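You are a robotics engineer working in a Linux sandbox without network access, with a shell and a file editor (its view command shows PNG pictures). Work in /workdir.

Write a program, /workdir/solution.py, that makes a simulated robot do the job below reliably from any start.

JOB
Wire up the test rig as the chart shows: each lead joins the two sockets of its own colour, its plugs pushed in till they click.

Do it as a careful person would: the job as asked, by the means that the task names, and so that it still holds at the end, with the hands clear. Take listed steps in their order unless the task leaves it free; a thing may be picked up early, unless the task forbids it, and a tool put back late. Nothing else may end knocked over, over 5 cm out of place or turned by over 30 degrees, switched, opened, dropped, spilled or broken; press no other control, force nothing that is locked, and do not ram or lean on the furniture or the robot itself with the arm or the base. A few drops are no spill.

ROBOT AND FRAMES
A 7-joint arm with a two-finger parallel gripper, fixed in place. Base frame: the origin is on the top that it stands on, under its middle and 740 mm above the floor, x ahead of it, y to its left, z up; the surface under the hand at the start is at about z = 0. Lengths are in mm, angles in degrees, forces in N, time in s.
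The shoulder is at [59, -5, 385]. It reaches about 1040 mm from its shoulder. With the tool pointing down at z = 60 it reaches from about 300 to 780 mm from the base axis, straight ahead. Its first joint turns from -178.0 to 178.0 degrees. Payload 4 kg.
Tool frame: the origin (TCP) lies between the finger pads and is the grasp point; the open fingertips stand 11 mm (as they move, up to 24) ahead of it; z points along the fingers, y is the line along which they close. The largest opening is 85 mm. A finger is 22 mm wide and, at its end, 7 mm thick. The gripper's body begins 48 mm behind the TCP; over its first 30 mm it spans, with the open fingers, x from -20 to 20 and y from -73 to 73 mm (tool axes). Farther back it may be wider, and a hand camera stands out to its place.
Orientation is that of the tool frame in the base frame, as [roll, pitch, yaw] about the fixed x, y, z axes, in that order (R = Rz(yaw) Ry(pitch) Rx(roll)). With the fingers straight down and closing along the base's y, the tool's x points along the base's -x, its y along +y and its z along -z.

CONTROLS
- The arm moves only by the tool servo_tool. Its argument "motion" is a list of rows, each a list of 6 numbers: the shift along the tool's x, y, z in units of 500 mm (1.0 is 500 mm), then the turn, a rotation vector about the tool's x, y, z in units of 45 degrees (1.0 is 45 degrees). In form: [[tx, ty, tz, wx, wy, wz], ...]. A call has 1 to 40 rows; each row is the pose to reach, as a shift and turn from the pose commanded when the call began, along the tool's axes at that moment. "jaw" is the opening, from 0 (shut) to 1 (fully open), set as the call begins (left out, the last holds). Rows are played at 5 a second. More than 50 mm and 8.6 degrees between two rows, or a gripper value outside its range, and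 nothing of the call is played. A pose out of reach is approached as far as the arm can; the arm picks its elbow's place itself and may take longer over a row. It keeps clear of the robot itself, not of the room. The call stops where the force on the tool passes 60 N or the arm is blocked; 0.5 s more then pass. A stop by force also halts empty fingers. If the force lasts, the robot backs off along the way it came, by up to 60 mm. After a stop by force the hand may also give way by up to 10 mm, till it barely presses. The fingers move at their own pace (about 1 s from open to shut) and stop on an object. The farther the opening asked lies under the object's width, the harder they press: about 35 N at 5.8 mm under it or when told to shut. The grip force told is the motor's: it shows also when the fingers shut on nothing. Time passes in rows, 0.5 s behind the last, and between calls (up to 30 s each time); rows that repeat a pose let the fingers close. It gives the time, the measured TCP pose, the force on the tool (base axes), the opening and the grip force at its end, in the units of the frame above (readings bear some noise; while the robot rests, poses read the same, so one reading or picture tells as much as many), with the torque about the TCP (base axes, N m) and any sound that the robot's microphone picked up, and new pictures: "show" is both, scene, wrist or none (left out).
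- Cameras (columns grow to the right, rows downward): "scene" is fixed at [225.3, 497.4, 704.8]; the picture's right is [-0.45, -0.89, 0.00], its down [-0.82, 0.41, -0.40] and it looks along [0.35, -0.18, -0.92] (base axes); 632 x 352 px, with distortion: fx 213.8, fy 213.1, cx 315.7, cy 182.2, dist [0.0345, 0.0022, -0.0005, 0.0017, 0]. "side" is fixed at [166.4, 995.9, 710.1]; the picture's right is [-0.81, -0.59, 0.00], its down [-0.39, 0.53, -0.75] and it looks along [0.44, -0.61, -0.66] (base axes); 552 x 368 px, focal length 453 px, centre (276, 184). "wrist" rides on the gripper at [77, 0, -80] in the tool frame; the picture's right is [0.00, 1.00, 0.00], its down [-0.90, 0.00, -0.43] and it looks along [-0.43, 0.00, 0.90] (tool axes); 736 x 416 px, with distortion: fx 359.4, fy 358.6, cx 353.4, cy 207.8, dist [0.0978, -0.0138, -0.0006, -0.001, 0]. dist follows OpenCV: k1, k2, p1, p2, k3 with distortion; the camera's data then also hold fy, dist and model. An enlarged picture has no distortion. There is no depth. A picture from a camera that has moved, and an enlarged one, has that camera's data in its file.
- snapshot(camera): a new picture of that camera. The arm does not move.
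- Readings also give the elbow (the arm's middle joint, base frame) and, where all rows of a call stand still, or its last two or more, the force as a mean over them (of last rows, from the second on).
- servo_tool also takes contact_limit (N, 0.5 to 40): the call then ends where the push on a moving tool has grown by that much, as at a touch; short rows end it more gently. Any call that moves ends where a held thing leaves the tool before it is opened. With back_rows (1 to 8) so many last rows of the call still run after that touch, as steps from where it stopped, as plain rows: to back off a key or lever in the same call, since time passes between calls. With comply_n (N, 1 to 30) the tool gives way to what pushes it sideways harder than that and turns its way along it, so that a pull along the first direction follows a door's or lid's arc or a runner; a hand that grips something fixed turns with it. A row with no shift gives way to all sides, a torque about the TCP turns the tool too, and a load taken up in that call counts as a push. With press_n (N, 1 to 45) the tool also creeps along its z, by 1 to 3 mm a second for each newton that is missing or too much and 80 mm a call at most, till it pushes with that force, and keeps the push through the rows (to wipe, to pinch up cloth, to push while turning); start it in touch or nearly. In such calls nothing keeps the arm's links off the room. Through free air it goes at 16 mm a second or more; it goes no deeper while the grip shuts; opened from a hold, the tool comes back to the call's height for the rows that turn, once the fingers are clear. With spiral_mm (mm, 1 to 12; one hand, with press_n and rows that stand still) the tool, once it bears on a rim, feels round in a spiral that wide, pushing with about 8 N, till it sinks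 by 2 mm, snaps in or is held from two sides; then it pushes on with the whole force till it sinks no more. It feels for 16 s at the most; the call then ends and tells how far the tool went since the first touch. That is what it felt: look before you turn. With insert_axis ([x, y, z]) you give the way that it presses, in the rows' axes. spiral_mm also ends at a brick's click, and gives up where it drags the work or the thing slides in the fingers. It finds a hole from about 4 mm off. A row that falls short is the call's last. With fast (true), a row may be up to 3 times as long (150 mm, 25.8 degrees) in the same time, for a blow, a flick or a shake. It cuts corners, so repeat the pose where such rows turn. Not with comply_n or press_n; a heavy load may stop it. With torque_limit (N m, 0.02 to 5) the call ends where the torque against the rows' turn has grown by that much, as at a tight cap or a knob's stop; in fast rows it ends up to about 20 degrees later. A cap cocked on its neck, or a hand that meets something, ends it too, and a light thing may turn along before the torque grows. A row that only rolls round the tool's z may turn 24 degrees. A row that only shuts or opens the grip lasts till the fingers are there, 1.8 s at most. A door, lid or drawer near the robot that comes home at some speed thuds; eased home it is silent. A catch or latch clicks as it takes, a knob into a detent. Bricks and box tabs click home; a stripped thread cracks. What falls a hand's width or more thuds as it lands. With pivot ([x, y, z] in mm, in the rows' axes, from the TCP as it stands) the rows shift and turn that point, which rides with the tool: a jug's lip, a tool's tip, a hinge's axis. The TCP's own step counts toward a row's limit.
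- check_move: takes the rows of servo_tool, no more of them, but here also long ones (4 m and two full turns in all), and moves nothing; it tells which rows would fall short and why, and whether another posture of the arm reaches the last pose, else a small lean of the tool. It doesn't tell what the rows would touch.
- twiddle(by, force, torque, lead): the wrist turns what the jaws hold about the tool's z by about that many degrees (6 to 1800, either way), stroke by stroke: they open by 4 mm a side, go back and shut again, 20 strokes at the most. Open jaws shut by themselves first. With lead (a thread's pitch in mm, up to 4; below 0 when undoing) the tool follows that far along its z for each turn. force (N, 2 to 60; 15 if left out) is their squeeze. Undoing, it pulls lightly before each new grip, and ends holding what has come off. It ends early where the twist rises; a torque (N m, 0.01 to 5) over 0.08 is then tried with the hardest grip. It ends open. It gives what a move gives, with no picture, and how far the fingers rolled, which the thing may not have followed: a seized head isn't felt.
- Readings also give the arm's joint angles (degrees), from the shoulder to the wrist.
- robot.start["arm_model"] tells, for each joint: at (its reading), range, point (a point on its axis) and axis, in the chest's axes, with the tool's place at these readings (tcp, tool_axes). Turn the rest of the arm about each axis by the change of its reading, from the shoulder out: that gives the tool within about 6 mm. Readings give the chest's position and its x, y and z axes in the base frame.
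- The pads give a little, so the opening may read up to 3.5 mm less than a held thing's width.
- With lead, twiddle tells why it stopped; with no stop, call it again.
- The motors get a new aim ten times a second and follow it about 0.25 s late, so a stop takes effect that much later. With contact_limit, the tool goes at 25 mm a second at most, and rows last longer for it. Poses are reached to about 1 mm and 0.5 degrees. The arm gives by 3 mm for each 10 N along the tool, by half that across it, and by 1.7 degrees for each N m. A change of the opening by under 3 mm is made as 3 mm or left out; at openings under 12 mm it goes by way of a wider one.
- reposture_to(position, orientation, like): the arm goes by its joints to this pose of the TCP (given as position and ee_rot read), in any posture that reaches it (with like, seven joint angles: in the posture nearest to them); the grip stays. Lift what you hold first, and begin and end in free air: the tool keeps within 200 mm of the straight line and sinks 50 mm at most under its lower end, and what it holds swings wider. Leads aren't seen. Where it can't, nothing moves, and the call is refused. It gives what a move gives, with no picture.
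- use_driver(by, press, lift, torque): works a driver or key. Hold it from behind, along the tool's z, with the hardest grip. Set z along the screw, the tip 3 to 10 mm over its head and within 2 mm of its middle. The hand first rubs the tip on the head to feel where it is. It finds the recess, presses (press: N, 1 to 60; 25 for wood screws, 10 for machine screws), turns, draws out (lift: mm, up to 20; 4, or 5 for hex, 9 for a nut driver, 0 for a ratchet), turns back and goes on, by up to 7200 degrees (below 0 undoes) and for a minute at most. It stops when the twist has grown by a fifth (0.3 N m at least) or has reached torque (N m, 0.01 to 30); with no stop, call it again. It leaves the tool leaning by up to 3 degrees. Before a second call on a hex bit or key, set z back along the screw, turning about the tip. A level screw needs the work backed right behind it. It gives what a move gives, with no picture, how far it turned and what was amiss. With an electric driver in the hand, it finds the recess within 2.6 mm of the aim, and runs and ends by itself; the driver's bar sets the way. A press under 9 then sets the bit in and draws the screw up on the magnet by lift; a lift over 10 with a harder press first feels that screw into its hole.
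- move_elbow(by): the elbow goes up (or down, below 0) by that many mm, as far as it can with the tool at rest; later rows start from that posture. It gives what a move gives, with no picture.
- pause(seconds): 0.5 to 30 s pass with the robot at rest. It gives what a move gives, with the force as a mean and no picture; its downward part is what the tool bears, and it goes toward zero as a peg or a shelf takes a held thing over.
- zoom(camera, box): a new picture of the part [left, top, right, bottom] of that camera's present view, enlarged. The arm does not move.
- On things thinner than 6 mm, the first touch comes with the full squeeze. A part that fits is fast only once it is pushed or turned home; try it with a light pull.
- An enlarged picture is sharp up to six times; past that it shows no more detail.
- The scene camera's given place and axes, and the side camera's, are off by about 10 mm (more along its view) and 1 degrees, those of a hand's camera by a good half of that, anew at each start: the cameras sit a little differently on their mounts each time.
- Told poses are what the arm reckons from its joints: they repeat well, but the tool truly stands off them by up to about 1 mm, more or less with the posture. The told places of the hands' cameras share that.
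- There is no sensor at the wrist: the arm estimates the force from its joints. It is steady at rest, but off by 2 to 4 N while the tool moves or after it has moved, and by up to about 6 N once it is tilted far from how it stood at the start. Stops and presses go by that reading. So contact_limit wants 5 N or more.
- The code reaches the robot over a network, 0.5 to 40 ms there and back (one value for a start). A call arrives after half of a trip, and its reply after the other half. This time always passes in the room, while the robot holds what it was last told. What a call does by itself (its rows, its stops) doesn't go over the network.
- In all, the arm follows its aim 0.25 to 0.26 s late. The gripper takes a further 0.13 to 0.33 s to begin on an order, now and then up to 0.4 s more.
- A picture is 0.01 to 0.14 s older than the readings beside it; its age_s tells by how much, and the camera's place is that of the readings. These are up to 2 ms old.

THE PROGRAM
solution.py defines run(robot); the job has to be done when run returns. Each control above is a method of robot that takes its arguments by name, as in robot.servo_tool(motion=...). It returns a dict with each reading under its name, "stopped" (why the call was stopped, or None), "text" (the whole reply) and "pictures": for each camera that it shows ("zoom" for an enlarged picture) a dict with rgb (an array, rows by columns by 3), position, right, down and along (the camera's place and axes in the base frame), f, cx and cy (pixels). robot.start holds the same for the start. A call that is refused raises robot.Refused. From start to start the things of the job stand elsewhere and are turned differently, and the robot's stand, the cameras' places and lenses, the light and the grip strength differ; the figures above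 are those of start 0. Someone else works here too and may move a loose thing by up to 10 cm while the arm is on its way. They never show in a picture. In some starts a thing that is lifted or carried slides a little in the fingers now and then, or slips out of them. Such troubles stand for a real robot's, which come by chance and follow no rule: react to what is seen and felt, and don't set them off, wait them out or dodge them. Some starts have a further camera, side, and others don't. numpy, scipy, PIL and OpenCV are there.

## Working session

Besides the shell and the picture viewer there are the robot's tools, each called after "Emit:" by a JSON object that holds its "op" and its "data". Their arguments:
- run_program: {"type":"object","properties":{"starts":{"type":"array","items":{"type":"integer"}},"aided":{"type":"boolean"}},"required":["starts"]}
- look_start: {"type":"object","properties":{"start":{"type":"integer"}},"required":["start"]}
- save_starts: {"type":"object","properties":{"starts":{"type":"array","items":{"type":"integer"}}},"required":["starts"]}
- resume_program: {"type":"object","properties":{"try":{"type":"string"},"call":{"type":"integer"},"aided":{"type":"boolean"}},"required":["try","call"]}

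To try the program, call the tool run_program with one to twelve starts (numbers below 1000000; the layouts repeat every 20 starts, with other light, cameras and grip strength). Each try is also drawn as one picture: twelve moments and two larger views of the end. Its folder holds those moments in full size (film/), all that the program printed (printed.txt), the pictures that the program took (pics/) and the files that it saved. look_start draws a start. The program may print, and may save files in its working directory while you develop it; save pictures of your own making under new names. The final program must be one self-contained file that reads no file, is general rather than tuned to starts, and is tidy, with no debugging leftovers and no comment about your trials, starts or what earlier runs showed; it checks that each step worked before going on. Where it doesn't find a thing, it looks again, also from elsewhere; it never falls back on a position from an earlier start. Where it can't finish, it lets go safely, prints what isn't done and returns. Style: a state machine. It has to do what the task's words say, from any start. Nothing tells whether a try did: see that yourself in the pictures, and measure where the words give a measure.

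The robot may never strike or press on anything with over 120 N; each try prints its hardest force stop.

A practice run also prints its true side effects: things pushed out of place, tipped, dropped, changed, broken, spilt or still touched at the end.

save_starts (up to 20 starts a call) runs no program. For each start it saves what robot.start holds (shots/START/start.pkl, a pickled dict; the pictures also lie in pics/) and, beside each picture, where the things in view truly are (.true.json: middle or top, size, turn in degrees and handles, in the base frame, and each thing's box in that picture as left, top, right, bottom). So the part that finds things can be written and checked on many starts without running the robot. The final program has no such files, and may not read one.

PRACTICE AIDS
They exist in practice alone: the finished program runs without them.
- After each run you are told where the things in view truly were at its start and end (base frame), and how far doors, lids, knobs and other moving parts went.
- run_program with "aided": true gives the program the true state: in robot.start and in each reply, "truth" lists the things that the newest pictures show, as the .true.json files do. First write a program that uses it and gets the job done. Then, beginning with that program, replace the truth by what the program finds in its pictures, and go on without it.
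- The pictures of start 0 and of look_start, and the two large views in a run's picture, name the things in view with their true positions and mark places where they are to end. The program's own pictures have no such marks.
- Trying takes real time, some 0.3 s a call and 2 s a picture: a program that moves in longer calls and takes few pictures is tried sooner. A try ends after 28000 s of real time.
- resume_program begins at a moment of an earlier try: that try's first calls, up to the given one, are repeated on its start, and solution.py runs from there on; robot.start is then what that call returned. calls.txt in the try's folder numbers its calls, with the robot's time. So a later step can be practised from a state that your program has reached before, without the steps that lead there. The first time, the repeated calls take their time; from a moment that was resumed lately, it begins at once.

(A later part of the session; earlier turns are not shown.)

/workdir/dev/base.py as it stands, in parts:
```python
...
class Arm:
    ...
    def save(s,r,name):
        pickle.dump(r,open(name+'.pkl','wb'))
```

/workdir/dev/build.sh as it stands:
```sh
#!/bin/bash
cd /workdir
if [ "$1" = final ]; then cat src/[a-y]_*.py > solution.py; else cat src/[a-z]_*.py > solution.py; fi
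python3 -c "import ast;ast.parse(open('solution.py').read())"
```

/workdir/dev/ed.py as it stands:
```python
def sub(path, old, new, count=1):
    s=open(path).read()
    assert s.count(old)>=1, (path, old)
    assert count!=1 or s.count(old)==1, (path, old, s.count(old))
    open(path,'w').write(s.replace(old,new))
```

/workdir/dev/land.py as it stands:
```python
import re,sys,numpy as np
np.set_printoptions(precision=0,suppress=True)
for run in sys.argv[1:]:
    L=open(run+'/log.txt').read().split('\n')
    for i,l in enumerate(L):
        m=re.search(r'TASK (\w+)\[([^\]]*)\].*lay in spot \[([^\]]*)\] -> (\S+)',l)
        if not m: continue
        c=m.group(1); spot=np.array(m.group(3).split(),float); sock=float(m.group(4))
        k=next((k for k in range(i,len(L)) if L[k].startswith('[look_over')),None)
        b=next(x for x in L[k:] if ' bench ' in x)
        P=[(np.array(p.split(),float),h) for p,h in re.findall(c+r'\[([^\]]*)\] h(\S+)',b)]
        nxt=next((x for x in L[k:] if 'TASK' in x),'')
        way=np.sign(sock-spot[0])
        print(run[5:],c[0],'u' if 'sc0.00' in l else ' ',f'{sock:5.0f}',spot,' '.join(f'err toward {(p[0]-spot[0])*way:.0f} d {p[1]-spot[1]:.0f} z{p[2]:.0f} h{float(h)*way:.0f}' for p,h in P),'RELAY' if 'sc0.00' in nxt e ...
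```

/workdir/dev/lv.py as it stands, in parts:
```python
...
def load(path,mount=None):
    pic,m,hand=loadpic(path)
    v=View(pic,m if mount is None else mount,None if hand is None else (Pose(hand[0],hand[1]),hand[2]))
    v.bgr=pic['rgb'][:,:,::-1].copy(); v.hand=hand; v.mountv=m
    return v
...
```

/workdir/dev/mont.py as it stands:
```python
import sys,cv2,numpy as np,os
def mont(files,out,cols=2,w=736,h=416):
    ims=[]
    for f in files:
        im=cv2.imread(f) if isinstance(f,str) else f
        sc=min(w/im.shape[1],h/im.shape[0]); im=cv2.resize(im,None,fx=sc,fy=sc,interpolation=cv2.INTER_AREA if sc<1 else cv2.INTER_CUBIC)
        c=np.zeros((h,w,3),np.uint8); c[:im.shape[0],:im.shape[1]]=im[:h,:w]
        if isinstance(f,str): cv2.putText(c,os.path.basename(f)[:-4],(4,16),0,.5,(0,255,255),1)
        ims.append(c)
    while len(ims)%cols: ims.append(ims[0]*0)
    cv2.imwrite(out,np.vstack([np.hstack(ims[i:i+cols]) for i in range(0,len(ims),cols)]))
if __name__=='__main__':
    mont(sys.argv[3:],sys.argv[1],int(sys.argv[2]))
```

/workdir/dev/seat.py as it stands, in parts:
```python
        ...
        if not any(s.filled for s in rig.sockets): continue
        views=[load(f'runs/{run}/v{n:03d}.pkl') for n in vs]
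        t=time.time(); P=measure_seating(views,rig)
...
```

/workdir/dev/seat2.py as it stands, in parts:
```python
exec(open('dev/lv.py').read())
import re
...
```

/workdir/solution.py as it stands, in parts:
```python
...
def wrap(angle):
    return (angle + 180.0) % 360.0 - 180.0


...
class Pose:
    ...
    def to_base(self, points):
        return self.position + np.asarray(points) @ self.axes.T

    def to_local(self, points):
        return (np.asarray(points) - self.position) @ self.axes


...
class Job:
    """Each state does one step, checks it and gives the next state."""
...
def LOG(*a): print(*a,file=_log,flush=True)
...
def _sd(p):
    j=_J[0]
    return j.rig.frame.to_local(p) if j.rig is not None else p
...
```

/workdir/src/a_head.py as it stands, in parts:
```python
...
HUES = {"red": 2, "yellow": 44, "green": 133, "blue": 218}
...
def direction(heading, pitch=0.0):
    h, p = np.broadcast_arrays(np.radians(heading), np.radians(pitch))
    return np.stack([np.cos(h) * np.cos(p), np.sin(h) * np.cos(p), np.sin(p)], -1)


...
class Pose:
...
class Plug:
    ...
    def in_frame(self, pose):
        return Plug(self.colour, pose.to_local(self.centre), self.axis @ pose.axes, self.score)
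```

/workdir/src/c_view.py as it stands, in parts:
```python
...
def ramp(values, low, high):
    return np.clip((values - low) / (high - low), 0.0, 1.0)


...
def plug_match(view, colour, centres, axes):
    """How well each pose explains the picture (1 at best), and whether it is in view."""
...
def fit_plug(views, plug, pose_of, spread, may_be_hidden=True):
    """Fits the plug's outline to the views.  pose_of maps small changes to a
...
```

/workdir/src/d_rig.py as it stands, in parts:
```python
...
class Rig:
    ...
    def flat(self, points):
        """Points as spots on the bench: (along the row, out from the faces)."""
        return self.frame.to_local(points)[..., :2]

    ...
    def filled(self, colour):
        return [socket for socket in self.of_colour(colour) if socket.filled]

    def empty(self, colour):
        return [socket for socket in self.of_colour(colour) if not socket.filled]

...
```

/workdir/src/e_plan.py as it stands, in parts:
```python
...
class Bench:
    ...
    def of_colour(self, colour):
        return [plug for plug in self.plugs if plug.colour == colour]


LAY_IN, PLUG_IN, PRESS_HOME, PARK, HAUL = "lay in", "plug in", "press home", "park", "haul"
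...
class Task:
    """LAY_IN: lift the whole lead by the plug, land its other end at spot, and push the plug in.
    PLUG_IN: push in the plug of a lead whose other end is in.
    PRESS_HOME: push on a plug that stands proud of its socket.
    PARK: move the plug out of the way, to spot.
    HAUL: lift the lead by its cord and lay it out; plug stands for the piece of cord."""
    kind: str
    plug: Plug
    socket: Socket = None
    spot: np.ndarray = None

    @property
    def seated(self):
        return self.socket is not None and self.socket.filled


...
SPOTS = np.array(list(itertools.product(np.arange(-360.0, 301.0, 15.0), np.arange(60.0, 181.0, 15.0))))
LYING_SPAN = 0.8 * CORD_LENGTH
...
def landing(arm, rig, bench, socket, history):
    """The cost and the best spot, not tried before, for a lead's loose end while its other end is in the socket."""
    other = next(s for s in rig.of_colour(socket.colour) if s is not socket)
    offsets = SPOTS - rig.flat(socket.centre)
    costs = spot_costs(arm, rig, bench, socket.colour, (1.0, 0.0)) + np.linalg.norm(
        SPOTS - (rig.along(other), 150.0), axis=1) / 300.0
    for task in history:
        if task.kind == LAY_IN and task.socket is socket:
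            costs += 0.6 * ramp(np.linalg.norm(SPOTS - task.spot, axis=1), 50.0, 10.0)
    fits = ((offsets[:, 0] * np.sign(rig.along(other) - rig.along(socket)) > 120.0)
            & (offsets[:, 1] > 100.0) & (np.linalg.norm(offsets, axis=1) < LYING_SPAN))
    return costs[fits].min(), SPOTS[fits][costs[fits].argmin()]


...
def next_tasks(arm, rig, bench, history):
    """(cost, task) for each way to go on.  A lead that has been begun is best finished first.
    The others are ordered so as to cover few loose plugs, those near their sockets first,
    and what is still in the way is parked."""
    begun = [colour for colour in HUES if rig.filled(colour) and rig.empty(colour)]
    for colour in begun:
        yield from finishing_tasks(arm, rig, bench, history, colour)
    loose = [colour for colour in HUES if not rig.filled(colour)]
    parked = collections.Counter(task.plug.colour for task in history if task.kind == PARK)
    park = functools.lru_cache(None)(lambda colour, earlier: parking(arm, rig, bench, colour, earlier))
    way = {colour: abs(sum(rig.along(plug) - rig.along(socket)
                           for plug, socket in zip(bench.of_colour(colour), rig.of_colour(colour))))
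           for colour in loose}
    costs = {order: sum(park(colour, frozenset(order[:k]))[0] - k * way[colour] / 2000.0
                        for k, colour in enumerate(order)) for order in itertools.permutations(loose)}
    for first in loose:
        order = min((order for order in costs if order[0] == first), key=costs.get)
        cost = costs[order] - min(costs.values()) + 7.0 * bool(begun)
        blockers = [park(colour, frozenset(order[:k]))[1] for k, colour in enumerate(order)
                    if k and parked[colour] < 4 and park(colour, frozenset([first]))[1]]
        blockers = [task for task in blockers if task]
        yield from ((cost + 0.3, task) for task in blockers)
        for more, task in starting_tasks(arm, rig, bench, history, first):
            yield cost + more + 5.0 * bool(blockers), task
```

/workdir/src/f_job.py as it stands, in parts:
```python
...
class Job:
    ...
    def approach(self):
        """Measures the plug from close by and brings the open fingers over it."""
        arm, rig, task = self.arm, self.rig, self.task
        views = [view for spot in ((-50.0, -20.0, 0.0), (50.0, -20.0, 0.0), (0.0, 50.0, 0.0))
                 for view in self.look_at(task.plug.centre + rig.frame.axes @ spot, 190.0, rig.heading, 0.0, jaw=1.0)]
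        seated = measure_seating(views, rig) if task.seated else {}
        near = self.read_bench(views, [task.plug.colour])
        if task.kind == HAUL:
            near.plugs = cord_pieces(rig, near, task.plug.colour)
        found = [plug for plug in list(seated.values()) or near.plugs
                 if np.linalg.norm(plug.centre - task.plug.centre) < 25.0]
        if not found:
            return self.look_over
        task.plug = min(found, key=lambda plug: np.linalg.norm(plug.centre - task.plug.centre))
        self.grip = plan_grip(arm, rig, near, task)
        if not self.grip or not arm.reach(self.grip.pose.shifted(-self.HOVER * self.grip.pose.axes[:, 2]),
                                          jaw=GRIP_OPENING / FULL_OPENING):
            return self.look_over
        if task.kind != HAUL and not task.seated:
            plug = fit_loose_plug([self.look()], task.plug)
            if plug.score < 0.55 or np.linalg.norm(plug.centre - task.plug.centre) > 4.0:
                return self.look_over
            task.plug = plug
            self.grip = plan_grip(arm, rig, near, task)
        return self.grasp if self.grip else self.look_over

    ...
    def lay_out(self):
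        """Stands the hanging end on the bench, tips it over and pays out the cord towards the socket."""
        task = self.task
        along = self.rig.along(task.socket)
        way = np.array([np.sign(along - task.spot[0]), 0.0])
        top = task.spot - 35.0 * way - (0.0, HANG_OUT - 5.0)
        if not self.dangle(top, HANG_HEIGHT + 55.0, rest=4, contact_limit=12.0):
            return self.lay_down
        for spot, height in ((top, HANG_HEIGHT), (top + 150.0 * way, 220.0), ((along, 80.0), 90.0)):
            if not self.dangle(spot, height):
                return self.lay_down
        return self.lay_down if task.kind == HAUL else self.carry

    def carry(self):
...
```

View /workdir/dev/a.png

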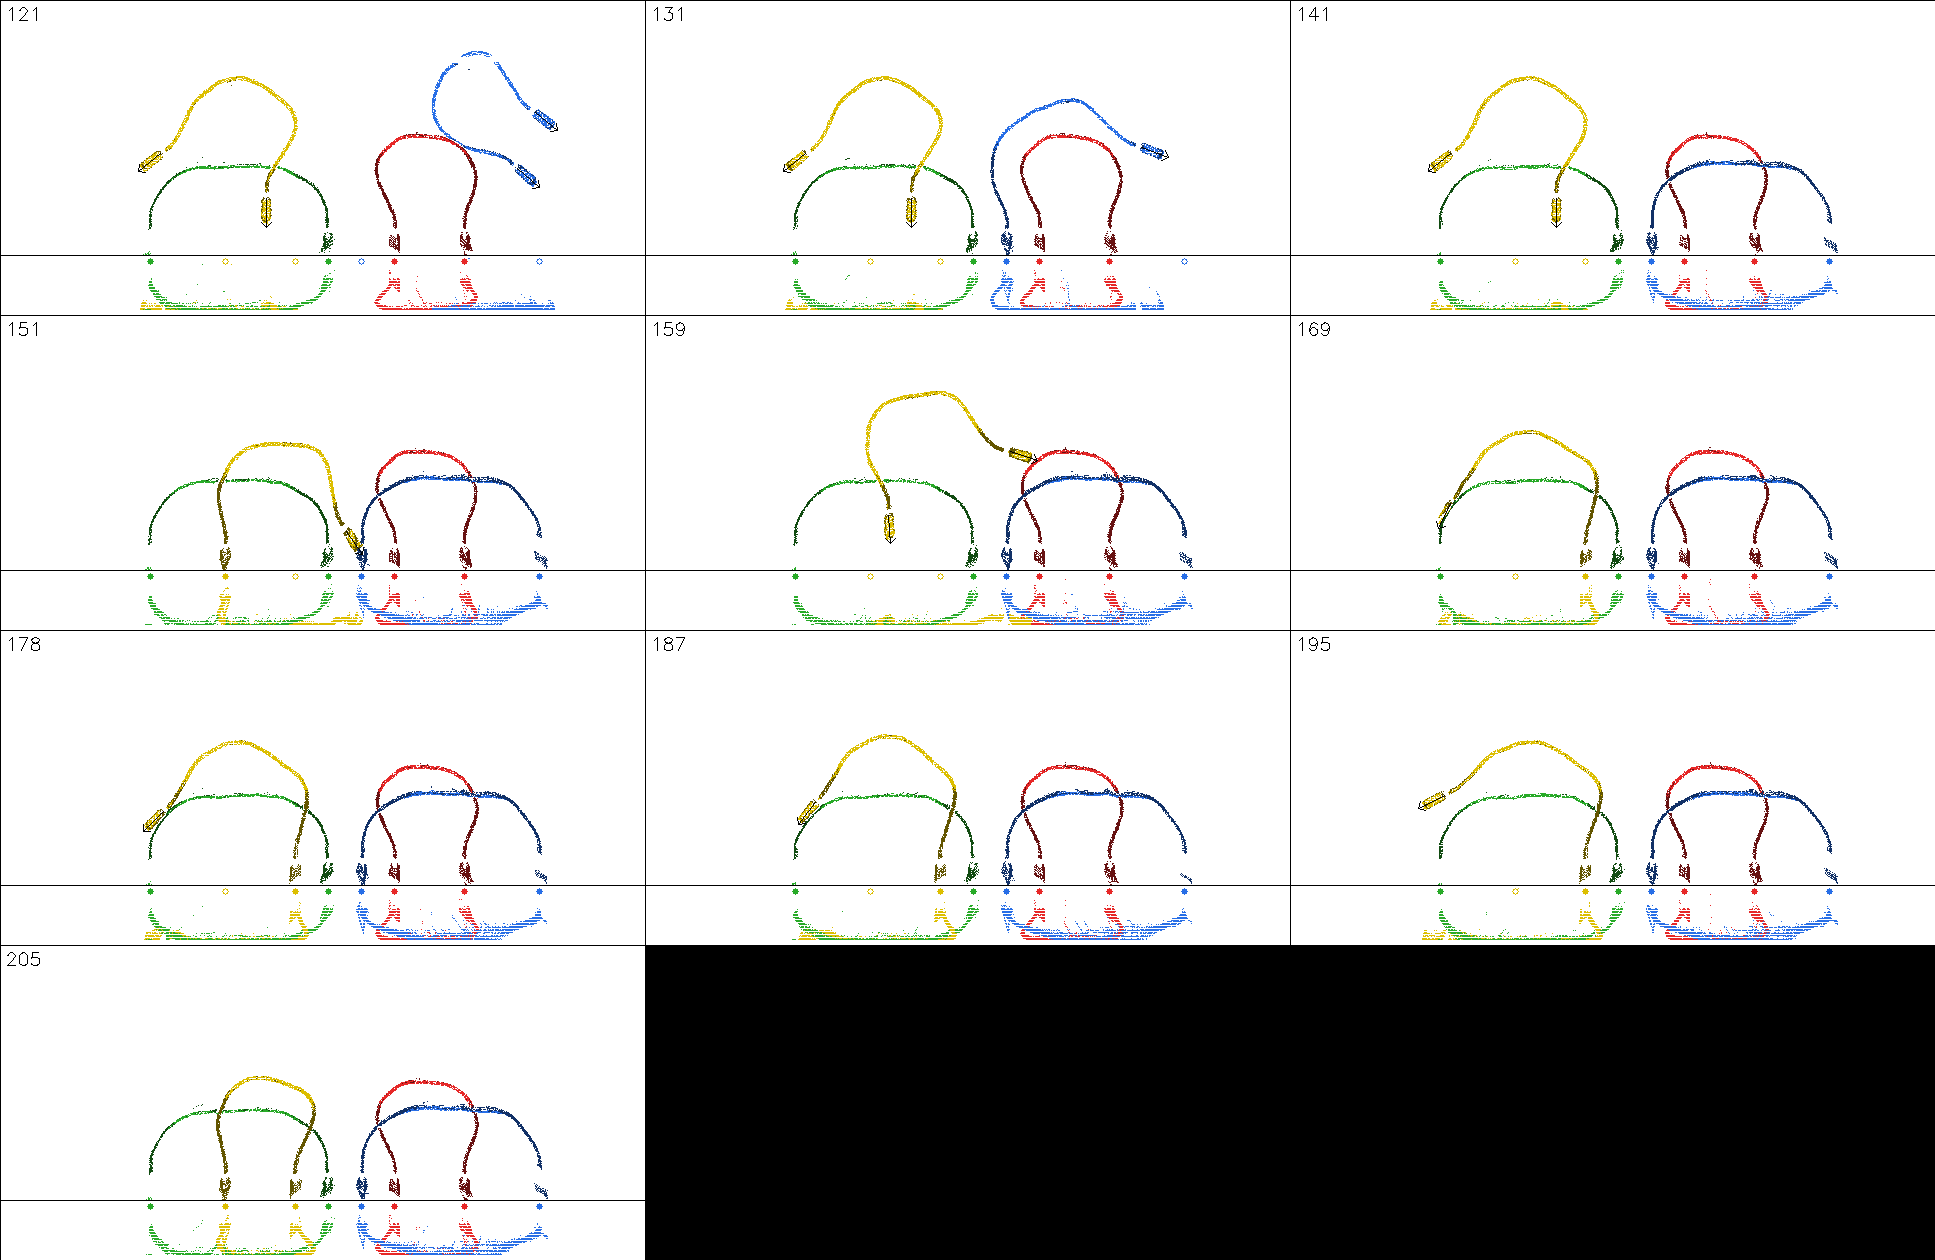

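```bash
cd /workdir && dev/build.sh && cat > dev/x5.py <<'EOF'

_dg=Job.dangle
def _d(self,spot,height,**o):
    t=self.task; res=True
    here=self.rig.frame.to_local(self.arm.aim.to_base(self.held.centre)); goal=np.array([*spot,height])
    n=3 if height==220 else 1
    for k in range(1,n+1):
        p=here+(goal-here)*k/n
        res=_dg(self,p[:2],p[2],**o)
        if not res: break
        T=[]
        for cam in ('scene','wrist'):
            r=self.robot.snapshot(camera=cam)['truth']; T+=r['things'] if isinstance(r,dict) else r
        T={tuple(x['centre']):x for x in T if x['name']==t.plug.colour+' plug'}
        T=[x for c,x in T.items() if np.linalg.norm(np.array(c)-self.arm.pose.position)>60]
        LOG('     DANGLE',t.plug.colour,t.spot,'top',p.round(),[(_sd(np.array(x['centre'])).round().tolist(),round(wrap(x['yaw']-90-self.rig.heading)),x['tilt']) for x in T])
    return res
Job.dangle=_d
EOF
cat dev/x5.py >> solution.py
```

```text
(no output)
```

Emit:
{"op": "run_program", "data": {"starts": [27], "aided": true}}

```text
start 27: the program ran to its end; ended at 861 s after 588 calls; force stops 0; side effects: none; picture: runs/023_start27/film.png
truly, at the start (base frame, mm): blue lead middle [229.0, 557.0, -1.0]; blue plug middle [280.0, 459.0, 6.0], turned -169.0 degrees; blue plug middle [198.0, 458.0, 7.0], turned -177.0 degrees; red lead middle [416.0, 492.0, 3.0]; red plug middle [431.0, 390.0, 6.0], turned 166.0 degrees; red plug middle [362.0, 400.0, 6.0], turned 171.0 degrees; yellow lead middle [527.0, 502.0, 4.0]; yellow plug middle [597.0, 428.0, 6.0], turned -153.0 degrees; yellow plug middle [550.0, 402.0, 6.0], turned -150.0 degrees; green lead middle [205.0, 446.0, 3.0]; green plug middle [258.0, 355.0, 6.0], turned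 -169.0 degrees; green plug middle [190.0, 342.0, 6.0], turned -169.0 degrees
truly, at the end (base frame, mm): blue lead middle [508.0, 398.0, 20.0]; blue plug middle [630.0, 313.0, 40.0], turned -179.0 degrees; blue plug middle [392.0, 313.0, 40.0], turned 179.0 degrees; red lead middle [508.0, 398.0, 20.0]; red plug middle [530.0, 313.0, 40.0], turned -180.0 degrees; red plug middle [436.0, 313.0, 40.0], turned -180.0 degrees; yellow lead middle [257.0, 409.0, 18.0]; yellow plug middle [304.0, 313.0, 40.0], turned -180.0 degrees; yellow plug middle [210.0, 314.0, 41.0], turned -179.0 degrees; green lead middle [229.0, 394.0, 16.0]; green plug middle [348.0, 313.0, 40.0], turned -180.0 degrees; green plug middle [110.0, 313.0, 40.0], turned 179.0 degrees
lo su, R1+, R2+, Yp, B1+, B2+, G1+, G2 L in la re, G2+, Y1+, Yu+, Yu+, Yu+, Y2+ ov ve fi
```

```bash
cd /workdir && grep DANGLE runs/023_start27/log.txt | sed 's/ *DANGLE //' | cut -c1-130; python3 dev/land.py runs/023_start27; grep "measure_seating" runs/023_start27/log.txt | tail -1
```

```text
red [ 30. 150.] top [ 47. 100. 420.] [([50.0, 169.0, 77.0], 177, 6), ([51.0, 169.0, 77.0], 177, 6)]
red [ 30. 150.] top [ -5.  83. 420.] [([-5.0, 152.0, 77.0], 176, 5)]
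red [ 30. 150.] top [ -5.  83. 365.] [([-3.0, 154.0, 24.0], 175, 6)]
red [ 30. 150.] top [ 45.  83. 317.] [([10.0, 157.0, 21.0], 175, 31), ([11.0, 157.0, 21.0], 175, 32)]
red [ 30. 150.] top [ 95.  83. 268.] [([21.0, 157.0, 12.0], -176, 62)]
red [ 30. 150.] top [145.  83. 220.] [([22.0, 156.0, 12.0], -137, 64)]
red [ 30. 150.] top [160.  80.  90.] [([31.0, 149.0, 7.0], -70, 88)]
blue [195. 180.] top [-129.  100.  420.] [([-132.0, 174.0, 80.0], 179, 5)]
blue [195. 180.] top [230. 113. 420.] [([226.0, 185.0, 84.0], -174, 5), ([228.0, 185.0, 84.0], -174, 5)]
blue [195. 180.] top [230. 113. 365.] [([229.0, 184.0, 25.0], -176, 5), ([229.0, 184.0, 24.0], -176, 5)]
blue [195. 180.] top [180. 113. 317.] [([219.0, 187.0, 21.0], -176, 31)]
blue [195. 180.] top [130. 113. 268.] [([209.0, 187.0, 12.0], 180, 63)]
blue [195. 180.] top [ 80. 113. 220.] [([208.0, 186.0, 12.0], 145, 64)]
blue [195. 180.] top [22. 80. 90.] [([198.0, 175.0, 7.0], 85, 89)]
green [-30. 150.] top [-136.  100.  420.] [([-140.0, 173.0, 76.0], -176, 5), ([-140.0, 172.0, 76.0], -176, 5)]
green [-30. 150.] top [  5.  83. 420.] [([-2.0, 152.0, 76.0], -175, 5)]
green [-30. 150.] top [  5.  83. 365.] [([3.0, 153.0, 24.0], -175, 6)]
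green [-30. 150.] top [-45.  83. 317.] [([-11.0, 156.0, 21.0], -174, 32)]
green [-30. 150.] top [-95.  83. 268.] [([-21.0, 156.0, 12.0], -178, 63)]
green [-30. 150.] top [-145.   83.  220.] [([-22.0, 155.0, 12.0], 136, 64)]
green [-30. 150.] top [-260.   80.   90.] [([-30.0, 147.0, 7.0], 81, 90)]
yellow [-195.  180.] top [190. 100. 420.] [([165.0, 156.0, 79.0], -173, 12), ([169.0, 163.0, 80.0], -174, 12)]
yellow [-195.  180.] top [-230.  113.  420.] [([-231.0, 178.0, 74.0], -178, 12)]
yellow [-195.  180.] top [-230.  113.  365.] [([-233.0, 179.0, 23.0], -177, 16)]
yellow [-195.  180.] top [-180.  113.  317.] [([-220.0, 186.0, 18.0], -179, 42)]
yellow [-195.  180.] top [-130.  113.  268.] [([-211.0, 186.0, 12.0], -179, 63)]
yellow [-195.  180.] top [-80. 113. 220.] [([-208.0, 181.0, 12.0], -122, 64)]
yellow [-195.  180.] top [-66.  80.  90.] [([-265.0, 62.0, 10.0], -46, 76)]
yellow [-240.  165.] top [-50. 100. 420.] [([-36.0, 160.0, 74.0], -179, 14), ([-43.0, 156.0, 73.0], -179, 13)]
yellow [-240.  165.] top [-275.   98.  420.] [([-291.0, 149.0, 75.0], -175, 13), ([-295.0, 150.0, 75.0], -174, 13)]
yellow [-240.  165.] top [-275.   98.  365.] [([-274.0, 160.0, 23.0], -169, 15)]
yellow [-240.  165.] top [-225.   98.  317.] [([-263.0, 167.0, 19.0], -171, 41)]
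yellow [-240.  165.] top [-175.   98.  268.] [([-254.0, 168.0, 12.0], -168, 63)]
yellow [-240.  165.] top [-125.   98.  220.] [([-251.0, 164.0, 12.0], -119, 64)]
yellow [-240.  165.] top [-66.  80.  90.] [([-265.0, 40.0, 8.0], -44, 83)]
yellow [-285.  135.] top [-50. 100. 420.] [([-54.0, 170.0, 75.0], -176, 11), ([-51.0, 169.0, 75.0], -176, 11)]
yellow [-285.  135.] top [-320.   68.  420.] [([-319.0, 134.0, 75.0], -177, 11)]
yellow [-285.  135.] top [-320.   68.  365.] [([-321.0, 136.0, 23.0], -176, 15)]
yellow [-285.  135.] top [-270.   68.  317.] [([-309.0, 142.0, 19.0], -177, 40)]
yellow [-285.  135.] top [-220.   68.  268.] [([-299.0, 143.0, 12.0], 180, 63)]
yellow [-285.  135.] top [-170.   68.  220.] [([-296.0, 138.0, 12.0], -124, 64)]
yellow [-285.  135.] top [-66.  80.  90.] [([-274.0, 58.0, 8.0], -50, 84)]
yellow [-315.  105.] top [-50. 100. 420.] [([-41.0, 172.0, 75.0], -178, 11), ([-43.0, 169.0, 75.0], -177, 11)]
yellow [-315.  105.] top [-350.   38.  420.] [([-345.0, 106.0, 75.0], -177, 12)]
yellow [-315.  105.] top [-350.   38.  365.] [([-351.0, 106.0, 23.0], -176, 14)]
yellow [-315.  105.] top [-300.   38.  317.] [([-339.0, 112.0, 19.0], -178, 40)]
yellow [-315.  105.] top [-250.   38.  268.] [([-329.0, 113.0, 12.0], 179, 63)]
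yellow [-315.  105.] top [-200.   38.  220.] [([-326.0, 110.0, 8.0], 178, 83)]
yellow [-315.  105.] top [-66.  80.  90.] [([-324.0, 103.0, 10.0], -91, 77)]
023_start27 r     160 [ 30. 150.] err toward 2 d 0 z6 h-56 
023_start27 b      22 [195. 180.] err toward -4 d -6 z6 h-76 
023_start27 g    -260 [-30. 150.] err toward 6 d -5 z6 h-80 
023_start27 y     -66 [-195.  180.] err toward -61 d -120 z6 h-41 RELAY
023_start27 y u   -66 [-240.  165.] err toward -19 d -124 z6 h-44 RELAY
023_start27 y u   -66 [-285.  135.] err toward 17 d -77 z6 h-50 RELAY
023_start27 y u   -66 [-315.  105.] err toward 28 d -11 z6 h-65 
     measure_seating [143, 144, 145, 146, 147] r160:0.4/-1 r66:0.5/-1 y-66:0.1/-0 g-22:0.4/-0 b22:0.3/-1 b260:0.5/-0 y-160:0.1/-2 g-260:0.3/1
```

```bash
cd /workdir && python3 - <<'EOF'
exec(open('dev/ed.py').read())
sub('src/e_plan.py','''    """The cost and the best spot, not tried before, for a lead's loose end while its other end is in the socket."""
''','''    """The cost and the best spot for a lead's loose end while its other end is in the socket.
    A slack cord can throw that end aside, so each further try favours a new spot, farther off."""
''')
sub('src/e_plan.py','''    offsets = SPOTS - rig.flat(socket.centre)
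    costs = spot_costs''','''    offsets = SPOTS - rig.flat(socket.centre)
    slack = LYING_SPAN - np.linalg.norm(offsets, axis=1)
    costs = spot_costs''')
sub('src/e_plan.py','''            costs += 0.6 * ramp(np.linalg.norm(SPOTS - task.spot, axis=1), 50.0, 10.0)
''','''            costs += 0.6 * ramp(np.linalg.norm(SPOTS - task.spot, axis=1), 50.0, 10.0) + ramp(slack, 8.0, 40.0)
''')
sub('src/e_plan.py','''            & (offsets[:, 1] > 100.0) & (np.linalg.norm(offsets, axis=1) < LYING_SPAN))
''','''            & (offsets[:, 1] > 100.0) & (slack > 0.0))
''')
EOF
dev/build.sh
```

```text
(no output)
```

Emit:
{"op": "run_program", "data": {"starts": [27,33,55,60,74,69], "aided": true}}

```text
start 27: the program ran to its end; ended at 932 s after 511 calls; force stops 0; side effects: none; picture: runs/024_start27/film.png
truly, at the start (base frame, mm): blue lead middle [229.0, 557.0, -1.0]; blue plug middle [280.0, 459.0, 6.0], turned -169.0 degrees; blue plug middle [198.0, 458.0, 7.0], turned -177.0 degrees; red lead middle [416.0, 492.0, 3.0]; red plug middle [431.0, 390.0, 6.0], turned 166.0 degrees; red plug middle [362.0, 400.0, 6.0], turned 171.0 degrees; yellow lead middle [527.0, 502.0, 4.0]; yellow plug middle [597.0, 428.0, 6.0], turned -153.0 degrees; yellow plug middle [550.0, 402.0, 6.0], turned -150.0 degrees; green lead middle [205.0, 446.0, 3.0]; green plug middle [258.0, 355.0, 6.0], turned -169.0 degrees; green plug middle [190.0, 342.0, 6.0], turned -169.0 degrees
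truly, at the end (base frame, mm): blue lead middle [508.0, 398.0, 20.0]; blue plug middle [630.0, 313.0, 40.0], turned -179.0 degrees; blue plug middle [392.0, 313.0, 40.0], turned 180.0 degrees; red lead middle [507.0, 398.0, 21.0]; red plug middle [530.0, 313.0, 40.0], turned -180.0 degrees; red plug middle [436.0, 313.0, 40.0], turned 180.0 degrees; yellow lead middle [258.0, 408.0, 17.0]; yellow plug middle [304.0, 313.0, 40.0], turned -180.0 degrees; yellow plug middle [210.0, 314.0, 41.0], turned -179.0 degrees; green lead middle [230.0, 393.0, 16.0]; green plug middle [347.0, 314.0, 40.0], turned -179.0 degrees; green plug middle [110.0, 313.0, 40.0], turned 180.0 degrees
lo su, R1+, R2+, Yp, B1+, B2+, G1 H in la re, G1 H in la re, G1+, G2+, Y1 H in al pr2 pu re, Y1 H in la re, Y1 H in la re, Y1+, Y2+ ov ve fi

start 33: the program ran to its end; ended at 523 s after 323 calls; force stops 0; side effects: none; picture: runs/024_start33/film.png
truly, at the start (base frame, mm): blue lead middle [245.0, 528.0, 3.0]; blue plug middle [286.0, 428.0, 7.0], turned -176.0 degrees; blue plug middle [215.0, 429.0, 7.0], turned -176.0 degrees; red lead middle [480.0, 448.0, 3.0]; red plug middle [492.0, 344.0, 6.0], turned 167.0 degrees; red plug middle [424.0, 360.0, 6.0], turned 167.0 degrees; yellow lead middle [591.0, 548.0, 0.0]; yellow plug middle [623.0, 449.0, 6.0], turned 179.0 degrees; yellow plug middle [555.0, 450.0, 6.0], turned 179.0 degrees; green lead middle [249.0, 447.0, 3.0]; green plug middle [297.0, 353.0, 6.0], turned -173.0 degrees; green plug middle [228.0, 344.0, 6.0], turned -172.0 degrees; wiring chart middle [400.0, 27.0, 133.0], turned -170.0 degrees
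truly, at the end (base frame, mm): blue lead middle [512.0, 396.0, 23.0]; blue plug middle [630.0, 313.0, 40.0], turned -179.0 degrees; blue plug middle [392.0, 313.0, 40.0], turned -180.0 degrees; red lead middle [484.0, 409.0, 17.0]; red plug middle [530.0, 313.0, 40.0], turned -180.0 degrees; red plug middle [436.0, 313.0, 40.0], turned -180.0 degrees; yellow lead middle [255.0, 410.0, 19.0]; yellow plug middle [304.0, 313.0, 40.0], turned 180.0 degrees; yellow plug middle [210.0, 313.0, 40.0], turned -180.0 degrees; green lead middle [228.0, 393.0, 16.0]; green plug middle [348.0, 313.0, 40.0], turned 180.0 degrees; green plug middle [110.0, 313.0, 40.0], turned 180.0 degrees; wiring chart middle [400.0, 27.0, 133.0], turned -170.0 degrees
lo su, R1+, R2+, B1+, B2+, G1+, G2+, Y1+, Y2+ ov ve fi

start 55: the program ran to its end; ended at 571 s after 348 calls; force stops 0; side effects: none; picture: runs/024_start55/film.png
truly, at the start (base frame, mm): blue lead middle [178.0, 449.0, 3.0]; blue plug middle [259.0, 382.0, 6.0], turned -149.0 degrees; blue plug middle [200.0, 346.0, 6.0], turned -149.0 degrees; red lead middle [565.0, 478.0, 4.0]; red plug middle [560.0, 381.0, 6.0], turned 157.0 degrees; red plug middle [500.0, 389.0, 6.0], turned 158.0 degrees; yellow lead middle [573.0, 555.0, 0.0]; yellow plug middle [636.0, 469.0, 6.0], turned -164.0 degrees; yellow plug middle [567.0, 452.0, 6.0], turned -163.0 degrees; green lead middle [331.0, 455.0, 3.0]; green plug middle [395.0, 372.0, 6.0], turned -162.0 degrees; green plug middle [329.0, 350.0, 6.0], turned -162.0 degrees; wiring chart middle [402.0, 33.0, 133.0], turned 179.0 degrees
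truly, at the end (base frame, mm): blue lead middle [607.0, 396.0, 23.0]; blue plug middle [730.0, 313.0, 40.0], turned -179.0 degrees; blue plug middle [492.0, 313.0, 40.0], turned 180.0 degrees; red lead middle [585.0, 409.0, 17.0]; red plug middle [630.0, 313.0, 40.0], turned -179.0 degrees; red plug middle [536.0, 313.0, 40.0], turned -180.0 degrees; yellow lead middle [357.0, 410.0, 19.0]; yellow plug middle [404.0, 313.0, 40.0], turned -180.0 degrees; yellow plug middle [310.0, 313.0, 40.0], turned 180.0 degrees; green lead middle [329.0, 394.0, 16.0]; green plug middle [448.0, 313.0, 40.0], turned -180.0 degrees; green plug middle [210.0, 313.0, 40.0], turned 180.0 degrees
lo su, Bp, G1+, G2+, Y1+, Y2+, R1+, R2+, B1+, B2+ ov ve fi

start 60: the program ran to its end; ended at 615 s after 363 calls; force stops 0; side effects: none; picture: runs/024_start60/film.png
truly, at the start (base frame, mm): blue lead middle [262.0, 544.0, 1.0]; blue plug middle [299.0, 446.0, 6.0], turned -178.0 degrees; blue plug middle [231.0, 443.0, 6.0], turned -178.0 degrees; red lead middle [523.0, 522.0, 3.0]; red plug middle [544.0, 420.0, 6.0], turned 172.0 degrees; red plug middle [476.0, 428.0, 6.0], turned 172.0 degrees; yellow lead middle [684.0, 564.0, -2.0]; yellow plug middle [702.0, 461.0, 6.0], turned 171.0 degrees; yellow plug middle [634.0, 471.0, 6.0], turned 171.0 degrees; green lead middle [455.0, 463.0, 3.0]; green plug middle [476.0, 360.0, 6.0], turned 172.0 degrees; green plug middle [408.0, 369.0, 6.0], turned 172.0 degrees; wiring chart middle [442.0, 40.0, 133.0], turned 162.0 degrees
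truly, at the end (base frame, mm): blue lead middle [612.0, 396.0, 23.0]; blue plug middle [730.0, 313.0, 40.0], turned -179.0 degrees; blue plug middle [492.0, 313.0, 40.0], turned -180.0 degrees; red lead middle [584.0, 409.0, 17.0]; red plug middle [630.0, 313.0, 40.0], turned -179.0 degrees; red plug middle [536.0, 313.0, 40.0], turned -180.0 degrees; yellow lead middle [354.0, 410.0, 19.0]; yellow plug middle [404.0, 313.0, 40.0], turned -180.0 degrees; yellow plug middle [310.0, 313.0, 40.0], turned 180.0 degrees; green lead middle [328.0, 394.0, 16.0]; green plug middle [448.0, 313.0, 40.0], turned -180.0 degrees; green plug middle [210.0, 313.0, 40.0], turned 180.0 degrees; wiring chart middle [442.0, 40.0, 133.0], turned 162.0 degrees
lo su, R1+, R2+, G1+, G2+, B1+, Bu+, B2+, Y1+, Y2+ ov ve fi

start 74: the program ran to its end; ended at 701 s after 384 calls; force stops 0; side effects: none; picture: runs/024_start74/film.png
truly, at the start (base frame, mm): blue lead middle [289.0, 490.0, 3.0]; blue plug middle [257.0, 389.0, 7.0], turned 144.0 degrees; blue plug middle [202.0, 433.0, 6.0], turned 144.0 degrees; red lead middle [550.0, 482.0, 3.0]; red plug middle [575.0, 380.0, 6.0], turned 175.0 degrees; red plug middle [507.0, 386.0, 6.0], turned 175.0 degrees; yellow lead middle [706.0, 486.0, 3.0]; yellow plug middle [739.0, 386.0, 6.0], turned 179.0 degrees; yellow plug middle [669.0, 388.0, 6.0], turned 179.0 degrees; green lead middle [329.0, 462.0, 4.0]; green plug middle [414.0, 402.0, 6.0], turned -146.0 degrees; green plug middle [359.0, 360.0, 6.0], turned -144.0 degrees
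truly, at the end (base frame, mm): blue lead middle [610.0, 396.0, 22.0]; blue plug middle [730.0, 313.0, 40.0], turned -179.0 degrees; blue plug middle [492.0, 313.0, 40.0], turned 180.0 degrees; red lead middle [591.0, 408.0, 16.0]; red plug middle [630.0, 313.0, 40.0], turned -180.0 degrees; red plug middle [536.0, 313.0, 40.0], turned -180.0 degrees; yellow lead middle [355.0, 409.0, 17.0]; yellow plug middle [404.0, 313.0, 40.0], turned -180.0 degrees; yellow plug middle [310.0, 313.0, 40.0], turned -180.0 degrees; green lead middle [330.0, 394.0, 17.0]; green plug middle [448.0, 313.0, 40.0], turned -180.0 degrees; green plug middle [210.0, 313.0, 40.0], turned 180.0 degrees; wiring chart middle [412.0, 41.0, 133.0], turned -171.0 degrees
lo su, R1+, R2+, G1+, G2+, Y1 H in la re, Y1+, Yu+, Y2+, B1+, B2+ ov ve fi

start 69: the program ran to its end; ended at 609 s after 348 calls; force stops 0; side effects: none; picture: runs/024_start69/film.png
truly, at the start (base frame, mm): blue lead middle [237.0, 518.0, 2.0]; blue plug middle [254.0, 414.0, 6.0], turned 171.0 degrees; blue plug middle [186.0, 425.0, 6.0], turned 171.0 degrees; red lead middle [472.0, 506.0, 4.0]; red plug middle [537.0, 417.0, 6.0], turned -164.0 degrees; red plug middle [466.0, 406.0, 6.0], turned -160.0 degrees; yellow lead middle [706.0, 455.0, 3.0]; yellow plug middle [712.0, 351.0, 6.0], turned 164.0 degrees; yellow plug middle [645.0, 369.0, 6.0], turned 164.0 degrees; green lead middle [377.0, 450.0, 4.0]; green plug middle [382.0, 343.0, 6.0], turned 168.0 degrees; green plug middle [321.0, 364.0, 6.0], turned 165.0 degrees
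truly, at the end (base frame, mm): blue lead middle [607.0, 396.0, 23.0]; blue plug middle [730.0, 313.0, 40.0], turned -179.0 degrees; blue plug middle [492.0, 313.0, 40.0], turned 180.0 degrees; red lead middle [584.0, 409.0, 17.0]; red plug middle [630.0, 313.0, 40.0], turned -180.0 degrees; red plug middle [536.0, 313.0, 40.0], turned -180.0 degrees; yellow lead middle [353.0, 409.0, 17.0]; yellow plug middle [404.0, 313.0, 40.0], turned -180.0 degrees; yellow plug middle [310.0, 313.0, 40.0], turned -180.0 degrees; green lead middle [330.0, 394.0, 16.0]; green plug middle [448.0, 313.0, 40.0], turned -179.0 degrees; green plug middle [210.0, 313.0, 40.0], turned 180.0 degrees
lo su, G1+, G2+, R1+, R2+, Y1 H in la re, Y1+, Y2+, B1+, B2+ ov ve fi
```

```bash
cd /workdir && grep -H -B1 "^\[lay_down\]" runs/024*/log.txt | grep fit_held | sed 's/runs.//; s/.log.txt- *fit_held_plug//' | cut -c1-150; cat > dev/held.py <<'EOF'
import re,glob,numpy as np
R=[]
for f in sorted(glob.glob('runs/01[89]*/log.txt')+glob.glob('runs/02*/log.txt')):
    for m in re.finditer(r'fit_held_plug v(\d+) \[([^\]]*)\] p(\S+) -> \[([^\]]*)\] p(\S+) sc(\S+) TRUE \[([^\]]*)\] p(\S+)',open(f).read()):
        a=lambda s:np.array(s.split(),float)
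        R.append((f.split('/')[1],int(m[1]),a(m[2]),float(m[3]),a(m[4]),float(m[5]),a(m[7]),float(m[8])))
if __name__=='__main__':
    print(len(R))
    for r in R:
        if abs(r[5]-r[3])>3 or abs(r[7]-r[3])>4.5: print(r[0],r[1],'prior %.0f fit %.0f true %.0f'%(r[3],r[5],r[7]),'slide',(r[6]-r[2]).round(1))
EOF
python3 dev/held.py
```

```text
024_start27 v71 [-6.  -0.  18.7] p-1.2 -> [-7.4  1.1 18.7] p-8.4 sc1.00 TRUE [-6.3 -0.1 19.4] p-5
024_start27 v80 [-5.4 -0.  19.3] p-1.4 -> [-6.8  1.4 19.3] p-9.1 sc1.00 TRUE [-5.1  0.5 19. ] p-5
024_start27 v119 [-4.7  0.  20.9] p14.8 -> [-4.3  1.1 20.9] p15.3 sc0.95 TRUE [-2.9 -0.2 19.8] p17
024_start27 v128 [-5.5  0.  19.3] p-1.3 -> [-10.3   1.4  19.3] p-6.2 sc0.95 TRUE [-8.4 -0.2 19. ] p-4
024_start69 v63 [-7.7  0.  19.7] p-5.6 -> [-7.8 -0.4 19.7] p-5.4 sc0.95 TRUE [-8.4  0.3 20.3] p-6
024_start74 v63 [-4.6 -0.  22. ] p-21.5 -> [-4.2 -0.5 22. ] p-21.6 sc1.00 TRUE [-3.7 -0.1 22.7] p-21
288
018_start12 45 prior -2 fit -7 true -1 slide [-0.7 -0.6 -0.2]
018_start14 83 prior -1 fit 4 true 5 slide [ 0.8 -0.2 -2. ]
019_start21 27 prior 7 fit -1 true 1 slide [-0.7 -0.2 -1.1]
019_start33 69 prior -1 fit -1 true 4 slide [ 0.1 -0.4 -1.7]
019_start35 92 prior -1 fit -48 true -51 slide [-1.1  0.2  2.5]
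020_start20 53 prior -1 fit -6 true -3 slide [ 1.1  0.2 -1.4]
020_start20 161 prior -1 fit 4 true 5 slide [ 1.7  0.4 -1.5]
021_start28 103 prior 7 fit 12 true 12 slide [ 1.4  1.  -0.2]
022_start57 63 prior -1 fit -10 true -1 slide [0.8 0.1 0.6]
022_start57 90 prior 7 fit -2 true 5 slide [-0.2 -0.  -1.1]
022_start57 100 prior -2 fit -8 true -5 slide [-3.8 -0.3 -1.5]
022_start57 158 prior -1 fit -8 true -6 slide [-3.6  0.  -1.1]
022_start57 203 prior 7 fit 12 true 15 slide [ 0.7 -0.3 -2.1]
023_start27 81 prior -1 fit -8 true -3 slide [ 0.5  0.5 -0.6]
024_start27 71 prior -1 fit -8 true -5 slide [-0.3 -0.1  0.7]
024_start27 80 prior -1 fit -9 true -5 slide [ 0.3  0.5 -0.3]
024_start27 128 prior -1 fit -6 true -4 slide [-2.9 -0.2 -0.3]
024_start27 147 prior -2 fit -0 true 3 slide [ 0.7 -0.3 -1.4]
```

```bash
cd /workdir && cat > dev/held2.py <<'EOF'
exec(open('dev/lv.py').read())
from held import R
import re
D=[]
for run,n,c0,p0,c1,p1,ct,pt in R[::2]+[r for r in R[1::2] if abs(r[5]-r[3])>3]:
    if abs(pt-p0)>20: continue
    v=load(f'runs/{run}/v{n:03d}.pkl'); hand=Pose(v.hand[0],v.hand[1])
    col=max(HUES,key=lambda c:plug_match(v,c,hand.to_base(c1),hand.axes@direction(180.,p1))[0])
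    held=Plug(col,c0,direction(180.,p0))
    def fit(start, give):
        def pose_of(change):
            return hand.to_base(start.centre + change[:3]), hand.axes @ direction(180.0, start.pitch + change[3])
        return fit_plug([v], start, pose_of, np.array([3.0, 0.5, 0.05, give]), False).in_frame(hand)
    f=fit(fit(held,10.),10.)
    D.append((list(HUES).index(col),p0,f.pitch,pt))
D=np.array(D); np.save('dev/held.npy',D)
for k,c in enumerate(HUES):
    d=D[D[:,0]==k]; e=d[:,2]-d[:,3]; print(c,len(d),'free-true mean %.1f sd %.1f'%(e.mean(),e.std()),'prior-true mean %.1f sd %.1f'%((d[:,1]-d[:,3]).mean(),(d[:,1]-d[:,3]).std()))
x=D[:,2]-D[:,1]; y=D[:,3]-D[:,1]; print(np.polyfit(x,y,1))
for lo in range(-12,8,2):
    m=(x>=lo)&(x<lo+2)
    if m.any(): print(lo,m.sum(),'true change %.1f sd %.1f'%(y[m].mean(),y[m].std()))
EOF
python3 dev/held2.py
```

```text
red 33 free-true mean -0.5 sd 1.2 prior-true mean -0.4 sd 1.2
yellow 43 free-true mean -0.9 sd 0.9 prior-true mean -0.3 sd 2.5
green 36 free-true mean -2.0 sd 2.1 prior-true mean -0.2 sd 1.4
blue 38 free-true mean -0.9 sd 1.1 prior-true mean -0.5 sd 1.7
[0.60941461 0.78257046]
-10 2 true change -0.7 sd 1.1
-8 6 true change -3.8 sd 1.2
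-6 3 true change -1.2 sd 1.5
-4 12 true change -1.2 sd 1.2
-2 80 true change 0.2 sd 0.9
0 39 true change 0.8 sd 1.1
2 4 true change 3.9 sd 0.6
4 4 true change 6.6 sd 1.1
```

```bash
cd /workdir && python3 - <<'EOF'
exec(open('dev/ed.py').read())
sub('src/e_plan.py','''    PLUG_IN: push in the plug of a lead whose other end is in.
''','''    PLUG_IN: push in a plug of a lead that has been laid out.
''')
sub('src/e_plan.py','''    spot: np.ndarray = None

''','''    spot: np.ndarray = None
    laid_out: bool = False

''')
sub('src/e_plan.py','''    begun = [colour for colour in HUES if rig.filled(colour) and rig.empty(colour)]
''','''    for last in history[-1:]:
        if last.laid_out and not rig.filled(last.plug.colour):
            for plug in sorted(bench.of_colour(last.plug.colour)[:2], key=last.socket.gap)[:1]:
                yield -1.0, Task(PLUG_IN, plug, last.socket)
    begun = [colour for colour in HUES if rig.filled(colour) and rig.empty(colour)]
''')
sub('src/f_job.py','''        return self.lay_down if task.kind == HAUL else self.carry
''','''        if task.kind == HAUL:
            return self.lay_down
        self.history[-1].laid_out = True
        return self.carry
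''')
EOF
dev/build.sh
```

```text
(no output)
```

Emit:
{"op": "run_program", "data": {"starts": [27,74,69], "aided": true}}

```text
start 27: the program ran to its end; ended at 614 s after 368 calls; force stops 0; side effects: none; picture: runs/025_start27/film.png
truly, at the start (base frame, mm): blue lead middle [229.0, 557.0, -1.0]; blue plug middle [280.0, 459.0, 6.0], turned -169.0 degrees; blue plug middle [198.0, 458.0, 7.0], turned -177.0 degrees; red lead middle [416.0, 492.0, 3.0]; red plug middle [431.0, 390.0, 6.0], turned 166.0 degrees; red plug middle [362.0, 400.0, 6.0], turned 171.0 degrees; yellow lead middle [527.0, 502.0, 4.0]; yellow plug middle [597.0, 428.0, 6.0], turned -153.0 degrees; yellow plug middle [550.0, 402.0, 6.0], turned -150.0 degrees; green lead middle [205.0, 446.0, 3.0]; green plug middle [258.0, 355.0, 6.0], turned -169.0 degrees; green plug middle [190.0, 342.0, 6.0], turned -169.0 degrees
truly, at the end (base frame, mm): blue lead middle [508.0, 398.0, 20.0]; blue plug middle [630.0, 313.0, 40.0], turned -179.0 degrees; blue plug middle [392.0, 313.0, 40.0], turned 179.0 degrees; red lead middle [508.0, 398.0, 21.0]; red plug middle [530.0, 313.0, 40.0], turned 180.0 degrees; red plug middle [436.0, 313.0, 40.0], turned -180.0 degrees; yellow lead middle [257.0, 409.0, 18.0]; yellow plug middle [304.0, 313.0, 40.0], turned 180.0 degrees; yellow plug middle [210.0, 313.0, 40.0], turned -180.0 degrees; green lead middle [228.0, 393.0, 16.0]; green plug middle [348.0, 313.0, 40.0], turned -180.0 degrees; green plug middle [110.0, 314.0, 41.0], turned -180.0 degrees
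lo su, R1+, R2+, Yp, B1+, B2+, G1 H in la re, G2+, G2+, Y1+, Y2+ ov ve fi

start 74: the program ran to its end; ended at 584 s after 343 calls; force stops 0; side effects: none; picture: runs/025_start74/film.png
truly, at the start (base frame, mm): blue lead middle [289.0, 490.0, 3.0]; blue plug middle [257.0, 389.0, 7.0], turned 144.0 degrees; blue plug middle [202.0, 433.0, 6.0], turned 144.0 degrees; red lead middle [550.0, 482.0, 3.0]; red plug middle [575.0, 380.0, 6.0], turned 175.0 degrees; red plug middle [507.0, 386.0, 6.0], turned 175.0 degrees; yellow lead middle [706.0, 486.0, 3.0]; yellow plug middle [739.0, 386.0, 6.0], turned 179.0 degrees; yellow plug middle [669.0, 388.0, 6.0], turned 179.0 degrees; green lead middle [329.0, 462.0, 4.0]; green plug middle [414.0, 402.0, 6.0], turned -146.0 degrees; green plug middle [359.0, 360.0, 6.0], turned -144.0 degrees
truly, at the end (base frame, mm): blue lead middle [610.0, 396.0, 22.0]; blue plug middle [730.0, 313.0, 40.0], turned -179.0 degrees; blue plug middle [492.0, 313.0, 40.0], turned 180.0 degrees; red lead middle [590.0, 408.0, 16.0]; red plug middle [630.0, 313.0, 40.0], turned -180.0 degrees; red plug middle [536.0, 313.0, 40.0], turned -180.0 degrees; yellow lead middle [357.0, 410.0, 20.0]; yellow plug middle [404.0, 313.0, 40.0], turned -180.0 degrees; yellow plug middle [310.0, 313.0, 40.0], turned -180.0 degrees; green lead middle [328.0, 393.0, 17.0]; green plug middle [448.0, 313.0, 40.0], turned -180.0 degrees; green plug middle [210.0, 313.0, 40.0], turned 180.0 degrees; wiring chart middle [412.0, 41.0, 133.0], turned -171.0 degrees
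lo su, R1+, R2+, G1+, G2+, Y1 H in la re, Y2+, Y2+, B1+, B2+ ov ve fi

start 69: the program ran to its end; ended at 579 s after 343 calls; force stops 0; side effects: none; picture: runs/025_start69/film.png
truly, at the start (base frame, mm): blue lead middle [237.0, 518.0, 2.0]; blue plug middle [254.0, 414.0, 6.0], turned 171.0 degrees; blue plug middle [186.0, 425.0, 6.0], turned 171.0 degrees; red lead middle [472.0, 506.0, 4.0]; red plug middle [537.0, 417.0, 6.0], turned -164.0 degrees; red plug middle [466.0, 406.0, 6.0], turned -160.0 degrees; yellow lead middle [706.0, 455.0, 3.0]; yellow plug middle [712.0, 351.0, 6.0], turned 164.0 degrees; yellow plug middle [645.0, 369.0, 6.0], turned 164.0 degrees; green lead middle [377.0, 450.0, 4.0]; green plug middle [382.0, 343.0, 6.0], turned 168.0 degrees; green plug middle [321.0, 364.0, 6.0], turned 165.0 degrees
truly, at the end (base frame, mm): blue lead middle [607.0, 396.0, 22.0]; blue plug middle [730.0, 313.0, 40.0], turned -179.0 degrees; blue plug middle [492.0, 313.0, 40.0], turned 180.0 degrees; red lead middle [583.0, 409.0, 16.0]; red plug middle [630.0, 313.0, 40.0], turned -180.0 degrees; red plug middle [536.0, 313.0, 40.0], turned -180.0 degrees; yellow lead middle [355.0, 410.0, 19.0]; yellow plug middle [404.0, 313.0, 40.0], turned -180.0 degrees; yellow plug middle [310.0, 313.0, 40.0], turned -180.0 degrees; green lead middle [330.0, 393.0, 16.0]; green plug middle [448.0, 313.0, 40.0], turned -180.0 degrees; green plug middle [210.0, 313.0, 40.0], turned 180.0 degrees
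lo su, G1+, G2+, R1+, R2+, Y1+, Y2+, B1+, B2 L in la re, B2+ ov ve fi
```

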